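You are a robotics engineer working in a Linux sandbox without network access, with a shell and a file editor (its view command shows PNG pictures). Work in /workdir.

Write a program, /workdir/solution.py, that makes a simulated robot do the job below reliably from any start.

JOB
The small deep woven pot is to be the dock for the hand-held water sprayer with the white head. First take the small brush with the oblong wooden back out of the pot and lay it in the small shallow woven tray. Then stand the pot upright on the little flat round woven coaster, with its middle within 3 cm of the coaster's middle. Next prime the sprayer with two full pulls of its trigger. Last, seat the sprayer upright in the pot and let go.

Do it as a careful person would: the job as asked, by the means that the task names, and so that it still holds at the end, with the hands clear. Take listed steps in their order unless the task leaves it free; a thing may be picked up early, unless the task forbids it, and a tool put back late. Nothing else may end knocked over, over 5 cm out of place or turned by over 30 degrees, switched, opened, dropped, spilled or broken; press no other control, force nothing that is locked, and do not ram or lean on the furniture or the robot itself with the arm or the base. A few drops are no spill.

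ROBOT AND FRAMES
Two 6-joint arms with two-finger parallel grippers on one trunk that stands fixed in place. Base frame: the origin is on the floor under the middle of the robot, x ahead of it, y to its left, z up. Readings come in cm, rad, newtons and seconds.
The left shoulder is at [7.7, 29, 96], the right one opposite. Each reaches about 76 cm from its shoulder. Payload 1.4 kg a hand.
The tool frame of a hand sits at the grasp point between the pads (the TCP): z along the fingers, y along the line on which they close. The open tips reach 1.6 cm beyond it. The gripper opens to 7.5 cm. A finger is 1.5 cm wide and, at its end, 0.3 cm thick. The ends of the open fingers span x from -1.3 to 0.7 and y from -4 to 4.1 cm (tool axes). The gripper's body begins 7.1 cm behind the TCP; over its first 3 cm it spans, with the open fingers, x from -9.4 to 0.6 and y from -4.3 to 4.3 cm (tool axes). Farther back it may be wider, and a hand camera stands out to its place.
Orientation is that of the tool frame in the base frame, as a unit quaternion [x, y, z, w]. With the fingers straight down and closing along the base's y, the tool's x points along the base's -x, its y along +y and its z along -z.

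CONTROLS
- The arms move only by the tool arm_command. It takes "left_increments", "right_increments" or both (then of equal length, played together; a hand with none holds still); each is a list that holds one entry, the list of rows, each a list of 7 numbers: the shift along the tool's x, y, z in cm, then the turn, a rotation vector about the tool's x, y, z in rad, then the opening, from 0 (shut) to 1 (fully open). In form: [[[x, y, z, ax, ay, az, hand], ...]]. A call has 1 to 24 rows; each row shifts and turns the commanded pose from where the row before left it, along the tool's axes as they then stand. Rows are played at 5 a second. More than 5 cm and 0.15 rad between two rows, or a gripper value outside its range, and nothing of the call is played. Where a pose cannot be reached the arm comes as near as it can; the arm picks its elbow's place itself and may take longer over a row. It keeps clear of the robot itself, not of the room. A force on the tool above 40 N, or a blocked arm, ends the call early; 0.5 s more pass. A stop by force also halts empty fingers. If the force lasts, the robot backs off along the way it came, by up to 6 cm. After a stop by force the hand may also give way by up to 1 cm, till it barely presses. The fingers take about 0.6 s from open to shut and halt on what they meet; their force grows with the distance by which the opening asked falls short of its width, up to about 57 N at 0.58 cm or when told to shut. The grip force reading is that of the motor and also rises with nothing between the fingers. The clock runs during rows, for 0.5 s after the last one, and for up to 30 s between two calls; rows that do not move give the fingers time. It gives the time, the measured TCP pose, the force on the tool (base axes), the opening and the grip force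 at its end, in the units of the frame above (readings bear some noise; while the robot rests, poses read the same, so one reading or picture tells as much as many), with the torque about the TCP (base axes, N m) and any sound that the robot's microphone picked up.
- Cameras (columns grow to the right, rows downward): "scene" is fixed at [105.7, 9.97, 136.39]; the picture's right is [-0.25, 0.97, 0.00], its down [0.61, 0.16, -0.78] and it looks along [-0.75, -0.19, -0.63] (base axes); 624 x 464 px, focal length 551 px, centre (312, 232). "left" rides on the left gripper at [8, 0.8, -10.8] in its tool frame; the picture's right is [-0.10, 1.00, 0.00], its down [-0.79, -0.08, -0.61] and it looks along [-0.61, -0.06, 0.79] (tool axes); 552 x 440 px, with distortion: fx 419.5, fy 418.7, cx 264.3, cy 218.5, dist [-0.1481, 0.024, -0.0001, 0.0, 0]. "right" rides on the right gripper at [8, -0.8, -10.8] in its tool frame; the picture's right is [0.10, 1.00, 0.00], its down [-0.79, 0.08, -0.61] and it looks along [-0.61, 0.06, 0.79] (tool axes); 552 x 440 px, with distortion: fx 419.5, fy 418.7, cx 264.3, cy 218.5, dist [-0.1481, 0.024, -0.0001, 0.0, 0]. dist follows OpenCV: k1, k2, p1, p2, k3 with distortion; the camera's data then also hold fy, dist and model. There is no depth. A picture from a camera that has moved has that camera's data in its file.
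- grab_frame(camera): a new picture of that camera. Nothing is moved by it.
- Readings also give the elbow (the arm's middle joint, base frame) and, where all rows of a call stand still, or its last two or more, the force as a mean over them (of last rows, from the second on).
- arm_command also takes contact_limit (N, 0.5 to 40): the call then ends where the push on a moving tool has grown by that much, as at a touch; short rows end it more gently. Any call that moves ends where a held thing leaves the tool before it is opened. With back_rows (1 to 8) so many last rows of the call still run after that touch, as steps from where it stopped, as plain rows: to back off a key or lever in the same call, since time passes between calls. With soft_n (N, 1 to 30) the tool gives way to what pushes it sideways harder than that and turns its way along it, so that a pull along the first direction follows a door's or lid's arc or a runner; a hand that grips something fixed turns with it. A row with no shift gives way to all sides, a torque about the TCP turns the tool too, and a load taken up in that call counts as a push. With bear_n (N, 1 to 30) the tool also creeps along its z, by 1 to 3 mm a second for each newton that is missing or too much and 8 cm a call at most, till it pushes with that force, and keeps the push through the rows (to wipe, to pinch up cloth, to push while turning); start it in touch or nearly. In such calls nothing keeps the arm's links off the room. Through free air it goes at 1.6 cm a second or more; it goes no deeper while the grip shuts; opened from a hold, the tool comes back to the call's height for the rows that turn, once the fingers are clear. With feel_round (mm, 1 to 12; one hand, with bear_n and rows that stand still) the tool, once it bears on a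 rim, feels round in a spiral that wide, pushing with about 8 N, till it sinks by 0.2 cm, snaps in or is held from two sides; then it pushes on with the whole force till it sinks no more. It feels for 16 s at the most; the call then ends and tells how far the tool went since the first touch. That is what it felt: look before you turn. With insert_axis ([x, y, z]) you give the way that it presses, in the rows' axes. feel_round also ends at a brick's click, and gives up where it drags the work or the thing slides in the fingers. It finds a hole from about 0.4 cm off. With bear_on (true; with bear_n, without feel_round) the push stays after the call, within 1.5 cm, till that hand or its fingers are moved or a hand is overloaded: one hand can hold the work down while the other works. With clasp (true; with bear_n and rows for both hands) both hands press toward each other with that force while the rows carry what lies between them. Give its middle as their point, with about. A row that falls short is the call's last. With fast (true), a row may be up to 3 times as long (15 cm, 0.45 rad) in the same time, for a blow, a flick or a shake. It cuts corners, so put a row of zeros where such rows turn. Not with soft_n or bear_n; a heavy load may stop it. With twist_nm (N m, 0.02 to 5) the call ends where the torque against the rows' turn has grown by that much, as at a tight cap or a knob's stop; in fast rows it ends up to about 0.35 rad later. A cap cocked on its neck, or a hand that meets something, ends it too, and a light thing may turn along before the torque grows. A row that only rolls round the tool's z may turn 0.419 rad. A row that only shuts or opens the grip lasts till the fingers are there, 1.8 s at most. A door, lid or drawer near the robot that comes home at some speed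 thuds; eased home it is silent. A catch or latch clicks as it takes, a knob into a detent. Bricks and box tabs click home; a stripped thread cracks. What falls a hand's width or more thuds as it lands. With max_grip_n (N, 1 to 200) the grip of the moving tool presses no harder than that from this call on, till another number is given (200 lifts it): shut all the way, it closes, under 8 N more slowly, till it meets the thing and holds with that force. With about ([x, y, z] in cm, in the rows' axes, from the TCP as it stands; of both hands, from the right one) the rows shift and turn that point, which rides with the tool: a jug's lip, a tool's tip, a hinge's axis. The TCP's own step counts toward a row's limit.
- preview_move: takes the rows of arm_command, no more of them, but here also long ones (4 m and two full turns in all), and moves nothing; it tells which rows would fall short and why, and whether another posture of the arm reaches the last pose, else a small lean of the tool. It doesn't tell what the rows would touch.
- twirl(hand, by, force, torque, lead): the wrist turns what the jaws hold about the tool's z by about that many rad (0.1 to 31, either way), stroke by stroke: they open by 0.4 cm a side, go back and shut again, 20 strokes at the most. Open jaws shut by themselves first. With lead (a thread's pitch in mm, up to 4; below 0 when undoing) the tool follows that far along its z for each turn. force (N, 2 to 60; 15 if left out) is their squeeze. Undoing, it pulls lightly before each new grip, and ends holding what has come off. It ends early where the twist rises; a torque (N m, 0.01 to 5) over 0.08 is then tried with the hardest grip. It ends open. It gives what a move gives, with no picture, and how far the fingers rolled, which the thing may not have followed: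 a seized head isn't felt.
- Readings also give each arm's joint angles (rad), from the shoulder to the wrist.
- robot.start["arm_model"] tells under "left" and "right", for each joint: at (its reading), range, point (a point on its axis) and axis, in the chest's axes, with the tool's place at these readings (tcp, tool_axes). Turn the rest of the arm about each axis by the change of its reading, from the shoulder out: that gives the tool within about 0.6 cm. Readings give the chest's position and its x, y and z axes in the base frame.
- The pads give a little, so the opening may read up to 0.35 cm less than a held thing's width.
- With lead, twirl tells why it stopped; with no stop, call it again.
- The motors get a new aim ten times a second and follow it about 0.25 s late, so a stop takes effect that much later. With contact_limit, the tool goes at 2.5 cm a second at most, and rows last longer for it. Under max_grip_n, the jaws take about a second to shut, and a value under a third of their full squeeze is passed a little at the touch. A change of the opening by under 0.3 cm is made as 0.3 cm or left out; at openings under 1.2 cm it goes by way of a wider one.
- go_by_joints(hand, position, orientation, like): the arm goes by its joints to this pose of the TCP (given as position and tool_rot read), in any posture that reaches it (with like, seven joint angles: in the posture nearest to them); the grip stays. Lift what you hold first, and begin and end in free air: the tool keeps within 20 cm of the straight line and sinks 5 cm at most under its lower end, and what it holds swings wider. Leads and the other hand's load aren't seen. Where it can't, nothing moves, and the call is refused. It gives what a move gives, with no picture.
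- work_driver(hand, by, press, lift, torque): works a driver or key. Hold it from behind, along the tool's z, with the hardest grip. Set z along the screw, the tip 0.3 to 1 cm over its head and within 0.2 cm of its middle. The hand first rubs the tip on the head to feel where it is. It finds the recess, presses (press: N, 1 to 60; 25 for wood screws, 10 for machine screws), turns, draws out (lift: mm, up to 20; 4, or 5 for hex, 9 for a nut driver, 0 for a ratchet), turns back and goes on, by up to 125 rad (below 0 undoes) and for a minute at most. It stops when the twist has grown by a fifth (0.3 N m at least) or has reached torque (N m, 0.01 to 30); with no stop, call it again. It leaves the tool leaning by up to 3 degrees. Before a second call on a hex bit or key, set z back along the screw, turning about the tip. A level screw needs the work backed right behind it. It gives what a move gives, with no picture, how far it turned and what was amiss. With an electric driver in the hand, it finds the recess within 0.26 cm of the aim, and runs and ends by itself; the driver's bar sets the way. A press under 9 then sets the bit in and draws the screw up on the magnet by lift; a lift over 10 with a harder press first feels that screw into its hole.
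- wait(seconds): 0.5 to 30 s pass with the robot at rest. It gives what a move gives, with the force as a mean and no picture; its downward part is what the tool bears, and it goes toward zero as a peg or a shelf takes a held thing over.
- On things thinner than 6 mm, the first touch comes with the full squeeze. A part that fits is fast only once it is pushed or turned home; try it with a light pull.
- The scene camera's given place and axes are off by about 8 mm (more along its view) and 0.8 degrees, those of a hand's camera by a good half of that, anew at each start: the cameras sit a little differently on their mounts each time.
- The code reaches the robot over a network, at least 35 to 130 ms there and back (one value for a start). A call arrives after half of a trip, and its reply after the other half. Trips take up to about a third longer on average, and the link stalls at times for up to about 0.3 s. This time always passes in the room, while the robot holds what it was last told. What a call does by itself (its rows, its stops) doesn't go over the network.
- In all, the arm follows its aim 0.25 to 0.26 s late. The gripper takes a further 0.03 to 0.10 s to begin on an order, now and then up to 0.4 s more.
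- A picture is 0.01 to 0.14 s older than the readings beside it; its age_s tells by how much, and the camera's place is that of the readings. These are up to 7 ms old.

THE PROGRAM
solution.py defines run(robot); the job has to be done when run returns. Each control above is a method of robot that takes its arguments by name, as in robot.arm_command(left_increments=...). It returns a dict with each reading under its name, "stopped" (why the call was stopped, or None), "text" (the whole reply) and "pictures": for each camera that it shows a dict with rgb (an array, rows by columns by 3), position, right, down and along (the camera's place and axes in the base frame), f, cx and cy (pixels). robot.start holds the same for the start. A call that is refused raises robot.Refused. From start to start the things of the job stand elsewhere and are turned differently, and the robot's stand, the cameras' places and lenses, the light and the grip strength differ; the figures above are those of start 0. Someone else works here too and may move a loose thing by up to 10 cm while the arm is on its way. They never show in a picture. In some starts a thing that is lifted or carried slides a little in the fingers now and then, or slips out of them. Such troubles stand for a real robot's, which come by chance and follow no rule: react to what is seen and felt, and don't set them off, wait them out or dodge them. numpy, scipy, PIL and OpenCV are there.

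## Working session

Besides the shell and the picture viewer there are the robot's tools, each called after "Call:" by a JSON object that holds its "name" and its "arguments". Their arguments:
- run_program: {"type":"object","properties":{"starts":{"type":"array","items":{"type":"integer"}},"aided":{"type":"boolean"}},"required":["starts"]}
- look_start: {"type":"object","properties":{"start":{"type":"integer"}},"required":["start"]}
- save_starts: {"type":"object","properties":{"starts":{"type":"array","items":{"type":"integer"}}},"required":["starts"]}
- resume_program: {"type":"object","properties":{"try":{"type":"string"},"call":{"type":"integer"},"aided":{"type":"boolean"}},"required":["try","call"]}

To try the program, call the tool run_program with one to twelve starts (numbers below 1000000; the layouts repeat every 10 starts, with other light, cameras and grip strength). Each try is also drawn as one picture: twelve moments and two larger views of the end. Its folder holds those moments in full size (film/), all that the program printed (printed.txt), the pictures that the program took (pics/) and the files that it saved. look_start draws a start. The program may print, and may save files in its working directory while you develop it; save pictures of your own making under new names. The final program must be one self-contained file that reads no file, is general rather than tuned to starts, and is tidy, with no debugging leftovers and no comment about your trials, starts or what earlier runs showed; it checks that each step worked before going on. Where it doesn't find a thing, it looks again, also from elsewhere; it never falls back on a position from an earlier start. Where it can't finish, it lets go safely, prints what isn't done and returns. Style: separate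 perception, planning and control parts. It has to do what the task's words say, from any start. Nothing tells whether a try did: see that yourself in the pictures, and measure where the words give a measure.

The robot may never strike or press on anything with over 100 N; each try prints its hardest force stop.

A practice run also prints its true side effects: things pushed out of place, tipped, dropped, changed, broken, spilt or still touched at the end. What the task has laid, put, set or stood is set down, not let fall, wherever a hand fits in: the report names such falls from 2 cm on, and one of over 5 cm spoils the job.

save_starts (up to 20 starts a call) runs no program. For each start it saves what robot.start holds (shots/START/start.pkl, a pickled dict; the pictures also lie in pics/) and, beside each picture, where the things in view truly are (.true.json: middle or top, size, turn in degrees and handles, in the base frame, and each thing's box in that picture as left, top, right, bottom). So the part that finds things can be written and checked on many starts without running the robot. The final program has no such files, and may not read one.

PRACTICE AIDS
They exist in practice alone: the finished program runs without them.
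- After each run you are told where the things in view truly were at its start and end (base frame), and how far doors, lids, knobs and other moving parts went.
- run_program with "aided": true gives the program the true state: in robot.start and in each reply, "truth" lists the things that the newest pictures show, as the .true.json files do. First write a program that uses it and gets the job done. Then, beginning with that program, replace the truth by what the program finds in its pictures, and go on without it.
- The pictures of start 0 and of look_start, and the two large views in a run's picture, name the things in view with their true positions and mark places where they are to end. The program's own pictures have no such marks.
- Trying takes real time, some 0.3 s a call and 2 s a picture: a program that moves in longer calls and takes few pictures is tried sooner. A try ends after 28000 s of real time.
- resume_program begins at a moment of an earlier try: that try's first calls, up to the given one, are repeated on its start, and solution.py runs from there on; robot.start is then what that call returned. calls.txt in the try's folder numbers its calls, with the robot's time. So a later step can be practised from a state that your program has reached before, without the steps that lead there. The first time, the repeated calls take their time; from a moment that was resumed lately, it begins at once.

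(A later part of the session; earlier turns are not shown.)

Call:
{"name": "run_program", "arguments": {"starts": [330,331,332,333,334,335,336,337,338,339]}}

```text
start 330: the program ran to its end; ended at 174 s after 131 calls; force stops 0; side effects: none; picture: runs/033_start330/film.png
truly, at the start (base frame, cm): small bristle brush middle [39.2, -4.0, 74.1], turned -90.0 degrees; small woven tray middle [37.7, -23.3, 73.1], turned -164.0 degrees; woven pot middle [39.2, -4.0, 75.0], turned -90.0 degrees; woven coaster middle [63.7, -3.6, 72.2], turned 13.0 degrees; trigger of the sprayer middle [52.2, 15.9, 89.1], turned to -0.0 degrees (shut 0.0, open 20.0); water sprayer middle [52.2, 12.0, 79.8], turned -90.0 degrees; woven pot top [39.2, -4.0, 72.3], turned -90.0 degrees; spray head of the water sprayer middle [52.2, 13.7, 83.1], turned -90.0 degrees
truly, at the end (base frame, cm): small bristle brush middle [37.6, -23.2, 74.1], turned -119.0 degrees; small woven tray middle [37.7, -23.3, 73.1], turned -164.0 degrees; woven pot middle [63.9, -3.1, 75.3], turned -109.0 degrees; woven coaster middle [63.7, -3.6, 72.2], turned 13.0 degrees; trigger of the sprayer middle [66.8, 0.3, 89.9], turned to -0.0 degrees (shut 0.0, open 20.0); water sprayer middle [64.9, -3.1, 80.6], turned -120.0 degrees; lid middle [46.0, -54.0, 83.9], turned -90.0 degrees; peeled vine middle [30.6, 52.5, 72.1]; whole vine middle [45.1, 46.3, 72.4]; whole vine middle [46.2, 47.0, 72.4]; wood varnish tin middle [46.0, -54.0, 77.8], turned -90.0 degrees; whole vine middle [46.2, 55.9, 72.4]; whole vine middle [36.3, 61.3, 72.4]; paint brush middle [58.2, -42.0, 72.8], turned 85.0 degrees
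truly, parts that move: trigger of the sprayer turns from 0 (shut) to 20 (open) degrees: -0 at the start, -0 to 20 on the way, -0 at the end
The job is done.

start 331: the program ran to its end; ended at 182 s after 132 calls; force stops 0; side effects: none; picture: runs/033_start331/film.png
truly, at the start (base frame, cm): small bristle brush middle [38.1, 1.0, 74.1], turned -90.0 degrees; small woven tray middle [38.0, -25.3, 73.1], turned -1.0 degrees; woven pot middle [38.1, 1.0, 75.0], turned -90.0 degrees; woven coaster middle [61.7, 1.9, 72.2], turned -115.0 degrees; trigger of the sprayer middle [51.1, 20.9, 89.1], turned to -0.0 degrees (shut 0.0, open 20.0); water sprayer middle [51.1, 17.0, 79.8], turned -90.0 degrees; woven pot top [38.1, 1.0, 72.3], turned -90.0 degrees; spray head of the water sprayer middle [51.1, 18.7, 83.1], turned -90.0 degrees
truly, at the end (base frame, cm): small bristle brush middle [38.2, -25.2, 74.1], turned -139.0 degrees; small woven tray middle [38.0, -25.3, 73.1], turned 0.0 degrees; woven pot middle [61.9, 2.4, 75.3], turned -95.0 degrees; woven coaster middle [61.7, 1.9, 72.2], turned -115.0 degrees; trigger of the sprayer middle [65.1, 5.5, 89.9], turned to -0.0 degrees (shut 0.0, open 20.0); water sprayer middle [63.2, 2.0, 80.6], turned -118.0 degrees; lid middle [46.0, -49.0, 83.9], turned -90.0 degrees; wood varnish tin middle [46.0, -49.0, 77.8], turned -90.0 degrees; whole vine middle [45.1, 51.3, 72.4]; whole vine middle [46.2, 52.0, 72.4]; peeled vine middle [30.6, 57.5, 72.1]; paint brush middle [57.1, -37.0, 72.8], turned 85.0 degrees; whole vine middle [46.2, 60.9, 72.4]; whole vine middle [36.3, 66.3, 72.4]
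truly, parts that move: trigger of the sprayer turns from 0 (shut) to 20 (open) degrees: -0 at the start, -0 to 20 on the way, -0 at the end
The job is done.

start 332: the program ran to its end; ended at 176 s after 129 calls; force stops 0; side effects: none; picture: runs/033_start332/film.png
truly, at the start (base frame, cm): small bristle brush middle [47.0, -11.8, 74.1], turned -90.0 degrees; small woven tray middle [45.0, -32.4, 73.1], turned 90.0 degrees; woven pot middle [47.0, -11.8, 75.0], turned -90.0 degrees; woven coaster middle [67.9, -13.2, 72.2], turned -130.0 degrees; trigger of the sprayer middle [60.0, 8.1, 89.1], turned to -0.0 degrees (shut 0.0, open 20.0); water sprayer middle [60.0, 4.2, 79.8], turned -90.0 degrees; woven pot top [47.0, -11.8, 72.3], turned -90.0 degrees; lid middle [46.0, -49.0, 83.9], turned -90.0 degrees; spray head of the water sprayer middle [60.0, 5.9, 83.1], turned -90.0 degrees; wood varnish tin middle [46.0, -49.0, 77.8], turned -90.0 degrees
truly, at the end (base frame, cm): small bristle brush middle [45.5, -32.2, 74.1], turned -139.0 degrees; small woven tray middle [45.0, -32.4, 73.1], turned 90.0 degrees; woven pot middle [68.1, -13.1, 75.3], turned -99.0 degrees; trigger of the sprayer middle [71.7, -9.6, 89.9], turned to -0.0 degrees (shut 0.0, open 20.0); water sprayer middle [69.3, -12.7, 80.6], turned -127.0 degrees; lid middle [46.0, -49.0, 83.9], turned -90.0 degrees; wood varnish tin middle [46.0, -49.0, 77.8], turned -90.0 degrees; whole vine middle [45.1, 51.3, 72.4]; whole vine middle [46.2, 52.0, 72.4]; paint brush middle [66.0, -49.8, 72.8], turned 85.0 degrees; spray head of the water sprayer middle [70.3, -11.4, 83.9], turned -127.0 degrees
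truly, parts that move: trigger of the sprayer turns from 0 (shut) to 20 (open) degrees: -0 at the start, -0 to 20 on the way, -0 at the end
The job is done.

start 333: the program ran to its end; ended at 172 s after 131 calls; force stops 0; side effects: none; picture: runs/033_start333/film.png
truly, at the start (base frame, cm): small bristle brush middle [48.0, -9.0, 74.1], turned -90.0 degrees; small woven tray middle [50.3, -29.3, 73.1], turned -66.0 degrees; woven pot middle [48.0, -9.0, 75.0], turned -90.0 degrees; woven coaster middle [69.9, -5.9, 72.2], turned -134.0 degrees; trigger of the sprayer middle [61.0, 10.9, 89.1], turned to -0.0 degrees (shut 0.0, open 20.0); water sprayer middle [61.0, 7.0, 79.8], turned -90.0 degrees; woven pot top [48.0, -9.0, 72.3], turned -90.0 degrees; spray head of the water sprayer middle [61.0, 8.7, 83.1], turned -90.0 degrees
truly, at the end (base frame, cm): small bristle brush middle [50.2, -29.4, 74.1], turned -139.0 degrees; small woven tray middle [50.3, -29.3, 73.1], turned -66.0 degrees; woven pot middle [70.4, -5.7, 75.3], turned -114.0 degrees; woven coaster middle [69.9, -5.9, 72.2], turned -134.0 degrees; trigger of the sprayer middle [73.6, -2.2, 89.9], turned to -0.0 degrees (shut 0.0, open 20.0); water sprayer middle [71.5, -5.5, 80.6], turned -122.0 degrees; whole vine middle [50.1, 41.3, 72.4]; whole vine middle [51.2, 42.0, 72.4]; lid middle [51.0, -59.0, 83.9], turned -90.0 degrees; whole vine middle [51.2, 50.9, 72.4]; wood varnish tin middle [51.0, -59.0, 77.8], turned -90.0 degrees; long whole vine middle [35.3, 67.5, 72.2]; paint brush middle [67.0, -47.0, 72.8], turned 85.0 degrees
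truly, parts that move: trigger of the sprayer turns from 0 (shut) to 20 (open) degrees: -0 at the start, -0 to 20 on the way, -0 at the end
The job is done.

start 334: the program ran to its end; ended at 183 s after 132 calls; force stops 0; side effects: none; picture: runs/033_start334/film.png
truly, at the start (base frame, cm): small bristle brush middle [47.0, -10.2, 74.1], turned -90.0 degrees; small woven tray middle [39.5, -27.1, 73.1], turned 92.0 degrees; woven pot middle [47.0, -10.2, 75.0], turned -90.0 degrees; woven coaster middle [71.1, -15.9, 72.2], turned 167.0 degrees; trigger of the sprayer middle [60.0, 9.7, 89.1], turned to -0.0 degrees (shut 0.0, open 20.0); water sprayer middle [60.0, 5.8, 79.8], turned -90.0 degrees; woven pot top [47.0, -10.2, 72.3], turned -90.0 degrees; spray head of the water sprayer middle [60.0, 7.5, 83.1], turned -90.0 degrees; lid middle [46.0, -49.0, 83.9], turned -90.0 degrees
truly, at the end (base frame, cm): small bristle brush middle [39.8, -27.0, 74.1], turned -139.0 degrees; small woven tray middle [39.5, -27.1, 73.1], turned 92.0 degrees; woven pot middle [70.5, -16.1, 75.3], turned -70.0 degrees; trigger of the sprayer middle [74.2, -13.2, 89.9], turned to -0.0 degrees (shut 0.0, open 20.0); water sprayer middle [71.8, -16.3, 80.6], turned -128.0 degrees; lid middle [46.0, -49.0, 83.9], turned -90.0 degrees; wood varnish tin middle [46.0, -49.0, 77.8], turned -90.0 degrees; whole vine middle [45.1, 51.3, 72.4]; peeled vine middle [30.6, 57.5, 72.1]; whole vine middle [46.2, 52.0, 72.4]; whole vine middle [36.3, 66.3, 72.4]
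truly, parts that move: trigger of the sprayer turns from 0 (shut) to 20 (open) degrees: -0 at the start, -0 to 20 on the way, -0 at the end
The job is done.

start 335: the program ran to its end; ended at 212 s after 148 calls; force stops 0; side effects: none; picture: runs/033_start335/film.png
truly, at the start (base frame, cm): small bristle brush middle [47.0, 16.5, 74.1], turned -90.0 degrees; small woven tray middle [43.3, -13.7, 73.1], turned -148.0 degrees; woven pot middle [47.0, 16.5, 75.0], turned -90.0 degrees; woven coaster middle [68.6, 13.4, 72.2], turned -164.0 degrees; trigger of the sprayer middle [60.0, 36.4, 89.1], turned to -0.0 degrees (shut 0.0, open 20.0); water sprayer middle [60.0, 32.5, 79.8], turned -90.0 degrees; woven pot top [47.0, 16.5, 72.3], turned -90.0 degrees; spray head of the water sprayer middle [60.0, 34.2, 83.1], turned -90.0 degrees; whole vine middle [45.1, 51.3, 72.4]; whole vine middle [46.2, 52.0, 72.4]; peeled vine middle [30.6, 57.5, 72.1]
truly, at the end (base frame, cm): small bristle brush middle [43.3, -14.2, 74.1], turned -68.0 degrees; small woven tray middle [43.3, -13.7, 73.1], turned -147.0 degrees; woven pot middle [69.1, 13.1, 75.3], turned -102.0 degrees; trigger of the sprayer middle [73.6, 14.3, 89.9], turned to -0.0 degrees (shut 0.0, open 20.0); water sprayer middle [70.1, 12.7, 80.6], turned -155.0 degrees; whole vine middle [45.1, 51.3, 72.4]; peeled vine middle [30.6, 57.5, 72.1]; whole vine middle [46.2, 52.0, 72.4]; whole vine middle [46.2, 60.9, 72.4]; whole vine middle [36.3, 66.3, 72.4]; paint brush middle [66.0, -21.5, 72.8], turned 85.0 degrees
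truly, parts that move: trigger of the sprayer turns from 0 (shut) to 20 (open) degrees: -0 at the start, -0 to 20 on the way, -0 at the end
The job is done.

start 336: the program ran to its end; ended at 226 s after 151 calls; force stops 0; side effects: none; picture: runs/033_start336/film.png
truly, at the start (base frame, cm): small bristle brush middle [54.6, -9.0, 74.1], turned -90.0 degrees; small woven tray middle [59.3, -30.2, 73.1], turned -170.0 degrees; woven pot middle [54.6, -9.0, 75.0], turned -90.0 degrees; woven coaster middle [74.1, -5.2, 72.2], turned -151.0 degrees; trigger of the sprayer middle [67.6, 10.9, 89.1], turned to -0.0 degrees (shut 0.0, open 20.0); water sprayer middle [67.6, 7.0, 79.8], turned -90.0 degrees; woven pot top [54.6, -9.0, 72.3], turned -90.0 degrees; spray head of the water sprayer middle [67.6, 8.7, 83.1], turned -90.0 degrees
truly, at the end (base frame, cm): small bristle brush middle [59.5, -30.7, 74.1], turned -146.0 degrees; small woven tray middle [59.3, -30.2, 73.1], turned -170.0 degrees; woven pot middle [74.2, -5.7, 75.3], turned -71.0 degrees; trigger of the sprayer middle [78.3, -3.2, 89.9], turned to -0.0 degrees (shut 0.0, open 20.0); water sprayer middle [75.3, -5.8, 80.6], turned -139.0 degrees; whole vine middle [45.1, 41.3, 72.4]; whole vine middle [46.2, 42.0, 72.4]; lid middle [46.0, -59.0, 83.9], turned -90.0 degrees; whole vine middle [46.2, 50.9, 72.4]; wood varnish tin middle [46.0, -59.0, 77.8], turned -90.0 degrees; long whole vine middle [30.3, 67.5, 72.2]
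truly, parts that move: trigger of the sprayer turns from 0 (shut) to 20 (open) degrees: -0 at the start, -0 to 20 on the way, -0 at the end
The job is done.

start 337: the program ran to its end; ended at 259 s after 175 calls; force stops 0; side effects: none; picture: runs/033_start337/film.png
truly, at the start (base frame, cm): small bristle brush middle [52.0, -3.9, 74.1], turned -90.0 degrees; small woven tray middle [44.3, -23.5, 73.1], turned 112.0 degrees; woven pot middle [52.0, -3.9, 75.0], turned -90.0 degrees; woven coaster middle [72.4, 0.2, 72.2], turned -27.0 degrees; trigger of the sprayer middle [65.0, 16.0, 89.1], turned to -0.0 degrees (shut 0.0, open 20.0); water sprayer middle [65.0, 12.1, 79.8], turned -90.0 degrees; woven pot top [52.0, -3.9, 72.3], turned -90.0 degrees; spray head of the water sprayer middle [65.0, 13.8, 83.1], turned -90.0 degrees
truly, at the end (base frame, cm): small bristle brush middle [44.3, -23.4, 74.1], turned -132.0 degrees; small woven tray middle [44.3, -23.5, 73.1], turned 112.0 degrees; woven pot middle [72.8, -0.3, 75.3], turned -59.0 degrees; woven coaster middle [72.4, 0.2, 72.2], turned -27.0 degrees; trigger of the sprayer middle [76.9, 2.6, 89.9], turned to -0.0 degrees (shut 0.0, open 20.0); water sprayer middle [74.0, -0.1, 80.6], turned -138.0 degrees; peeled vine middle [35.6, 47.6, 72.1]; whole vine middle [50.1, 41.3, 72.4]; whole vine middle [51.2, 42.0, 72.4]; whole vine middle [41.3, 56.3, 72.4]; lid middle [51.0, -59.0, 83.9], turned -90.0 degrees; whole vine middle [51.1, 50.9, 72.4]; wood varnish tin middle [51.0, -59.0, 77.8], turned -90.0 degrees; long whole vine middle [35.3, 67.5, 72.2]; whole vine middle [45.0, 66.3, 72.7]
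truly, parts that move: trigger of the sprayer turns from 0 (shut) to 20 (open) degrees: -0 at the start, -0 to 20 on the way, -0 at the end
Trying to lay the brush in the tray: the brush has slipped
The job is done.

start 338: the program ran to its end; ended at 212 s after 152 calls; force stops 0; side effects: none; picture: runs/033_start338/film.png
truly, at the start (base frame, cm): small bristle brush middle [47.0, 1.9, 74.1], turned -90.0 degrees; small woven tray middle [43.6, -22.7, 73.1], turned -8.0 degrees; woven pot middle [47.0, 1.9, 75.0], turned -90.0 degrees; woven coaster middle [66.3, 2.2, 72.2], turned -152.0 degrees; trigger of the sprayer middle [60.0, 21.8, 89.1], turned to -0.0 degrees (shut 0.0, open 20.0); water sprayer middle [60.0, 17.9, 79.8], turned -90.0 degrees; woven pot top [47.0, 1.9, 72.3], turned -90.0 degrees; spray head of the water sprayer middle [60.0, 19.6, 83.1], turned -90.0 degrees
truly, at the end (base frame, cm): small bristle brush middle [43.9, -22.8, 74.1], turned -120.0 degrees; small woven tray middle [43.6, -22.7, 73.1], turned -8.0 degrees; woven pot middle [66.6, 2.1, 75.3], turned -100.0 degrees; woven coaster middle [66.3, 2.2, 72.2], turned -152.0 degrees; trigger of the sprayer middle [70.0, 5.5, 89.9], turned to -0.0 degrees (shut 0.0, open 20.0); water sprayer middle [67.6, 2.4, 80.6], turned -128.0 degrees; lid middle [46.0, -54.0, 83.9], turned -90.0 degrees; whole vine middle [45.1, 46.3, 72.4]; wood varnish tin middle [46.0, -54.0, 77.8], turned -90.0 degrees; whole vine middle [46.2, 47.0, 72.4]; whole vine middle [46.2, 55.9, 72.4]; paint brush middle [66.0, -36.1, 72.8], turned 85.0 degrees
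truly, parts that move: trigger of the sprayer turns from 0 (shut) to 20 (open) degrees: -0 at the start, -0 to 20 on the way, -0 at the end
The job is done.

start 339: the program ran to its end; ended at 213 s after 149 calls; force stops 0; side effects: none; picture: runs/033_start339/film.png
truly, at the start (base frame, cm): small bristle brush middle [47.0, -0.6, 74.1], turned -90.0 degrees; small woven tray middle [46.9, -31.9, 73.1], turned -36.0 degrees; woven pot middle [47.0, -0.6, 75.0], turned -90.0 degrees; woven coaster middle [64.7, -1.4, 72.2], turned 11.0 degrees; trigger of the sprayer middle [60.0, 19.3, 89.1], turned to -0.0 degrees (shut 0.0, open 20.0); water sprayer middle [60.0, 15.4, 79.8], turned -90.0 degrees; woven pot top [47.0, -0.6, 72.3], turned -90.0 degrees; spray head of the water sprayer middle [60.0, 17.1, 83.1], turned -90.0 degrees
truly, at the end (base frame, cm): small bristle brush middle [47.2, -32.0, 74.1], turned -139.0 degrees; small woven tray middle [46.9, -31.9, 73.1], turned -36.0 degrees; woven pot middle [65.5, -0.9, 75.3], turned -107.0 degrees; woven coaster middle [64.7, -1.4, 72.2], turned 11.0 degrees; trigger of the sprayer middle [69.9, 2.0, 89.9], turned to -0.0 degrees (shut 0.0, open 20.0); water sprayer middle [66.9, -0.5, 80.6], turned -140.0 degrees; peeled vine middle [30.6, 47.6, 72.1]; whole vine middle [45.1, 41.3, 72.4]; whole vine middle [46.2, 42.0, 72.4]; lid middle [46.0, -59.0, 83.9], turned -90.0 degrees; whole vine middle [46.1, 50.9, 72.4]; wood varnish tin middle [46.0, -59.0, 77.8], turned -90.0 degrees; long whole vine middle [30.3, 67.5, 72.2]; paint brush middle [66.0, -38.6, 72.8], turned 85.0 degrees
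truly, parts that move: trigger of the sprayer turns from 0 (shut) to 20 (open) degrees: -0 at the start, -0 to 20 on the way, -0 at the end
The job is done.
```

View /workdir/runs/033_start337/film.png

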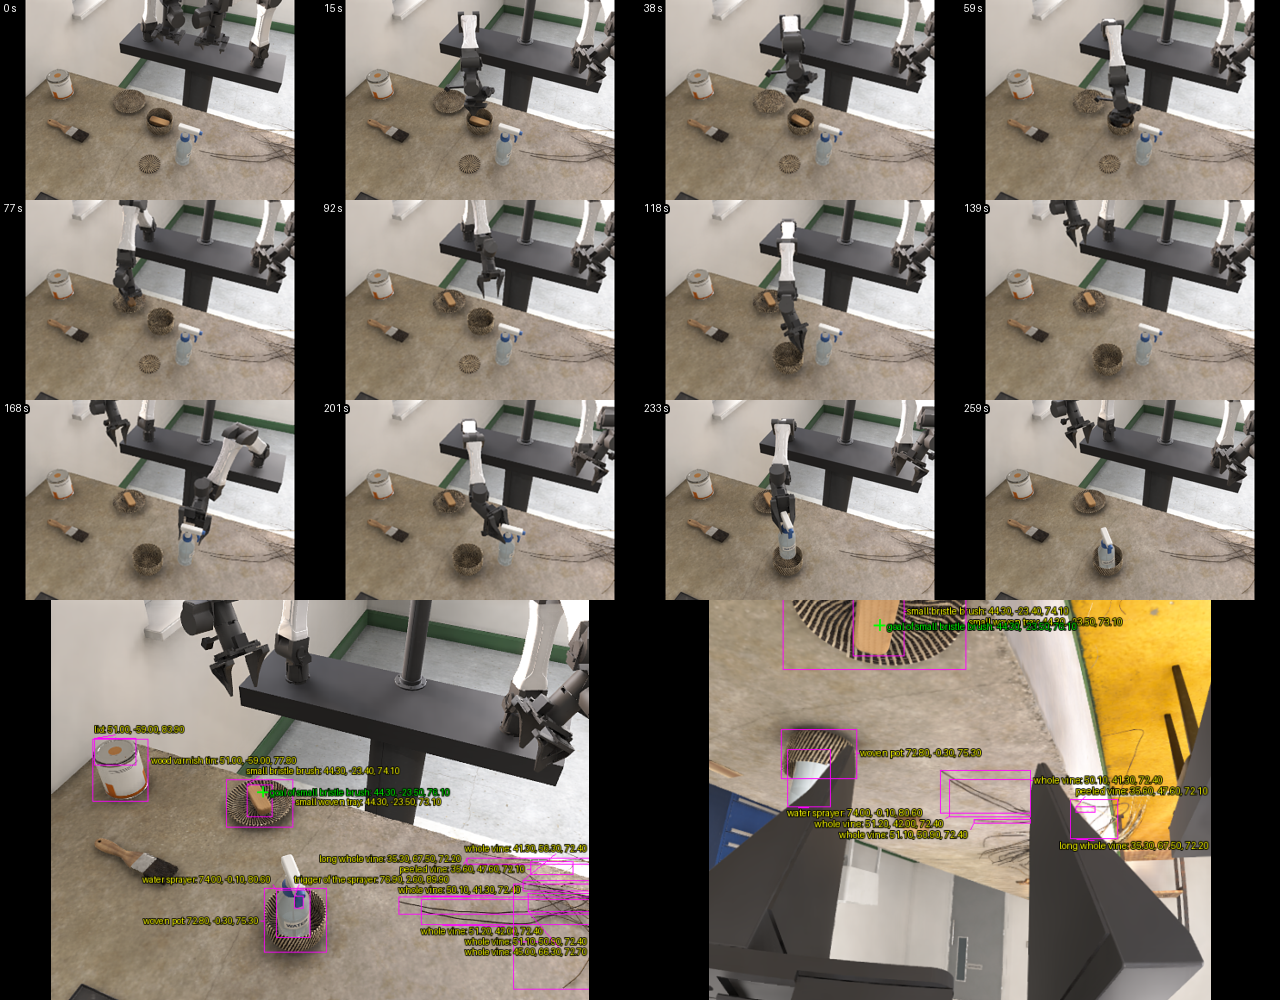

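```bash
cd /workdir/runs; cmp 033_start337/solution.py ../solution.py && echo "same file as tried"; grep -v "The job is done" 03[23]_start*/printed.txt; ls 033_start337/pics | grep png | head -24 | tr '\n' ' '; echo
python - <<'E' 2>&1 | tail -14
import numpy as np
R={330:[(37.6,-23.2),(37.7,-23.3),(63.9,-3.1),(63.7,-3.6),(64.9,-3.1)],
331:[(38.2,-25.2),(38.0,-25.3),(61.9,2.4),(61.7,1.9),(63.2,2.0)],
332:[(45.5,-32.2),(45.0,-32.4),(68.1,-13.1),(67.9,-13.2),(69.3,-12.7)],
333:[(50.2,-29.4),(50.3,-29.3),(70.4,-5.7),(69.9,-5.9),(71.5,-5.5)],
334:[(39.8,-27.0),(39.5,-27.1),(70.5,-16.1),(71.1,-15.9),(71.8,-16.3)],
335:[(43.3,-14.2),(43.3,-13.7),(69.1,13.1),(68.6,13.4),(70.1,12.7)],
336:[(59.5,-30.7),(59.3,-30.2),(74.2,-5.7),(74.1,-5.2),(75.3,-5.8)],
337:[(44.3,-23.4),(44.3,-23.5),(72.8,-0.3),(72.4,0.2),(74.0,-0.1)],
338:[(43.9,-22.8),(43.6,-22.7),(66.6,2.1),(66.3,2.2),(67.6,2.4)],
339:[(47.2,-32.0),(46.9,-31.9),(65.5,-0.9),(64.7,-1.4),(66.9,-0.5)]}
for k,v in R.items():
    v=np.array(v); d=lambda a,b: round(float(np.linalg.norm(v[a]-v[b])),1)
    print(k,'brush-tray',d(0,1),'pot-coaster',d(2,3),'sprayer-pot',d(4,2))
E
```

```text
same file as tried
033_start337/printed.txt:Trying to lay the brush in the tray: the brush has slipped
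000_left.png 000_right.png 000_scene.png 001_scene.png 009_scene.png 010_right.png 012_right.png 014_right.png 030_scene.png 031_left.png 032_right.png 036_scene.png 037_right.png 039_right.png 041_right.png 055_scene.png 056_right.png 057_left.png 071_right.png 072_scene.png 073_scene.png 078_scene.png 079_right.png 081_right.png 
330 brush-tray 0.1 pot-coaster 0.5 sprayer-pot 1.0
331 brush-tray 0.2 pot-coaster 0.5 sprayer-pot 1.4
332 brush-tray 0.5 pot-coaster 0.2 sprayer-pot 1.3
333 brush-tray 0.1 pot-coaster 0.5 sprayer-pot 1.1
334 brush-tray 0.3 pot-coaster 0.6 sprayer-pot 1.3
335 brush-tray 0.5 pot-coaster 0.6 sprayer-pot 1.1
336 brush-tray 0.5 pot-coaster 0.5 sprayer-pot 1.1
337 brush-tray 0.1 pot-coaster 0.6 sprayer-pot 1.2
338 brush-tray 0.3 pot-coaster 0.3 sprayer-pot 1.0
339 brush-tray 0.3 pot-coaster 0.9 sprayer-pot 1.5
```

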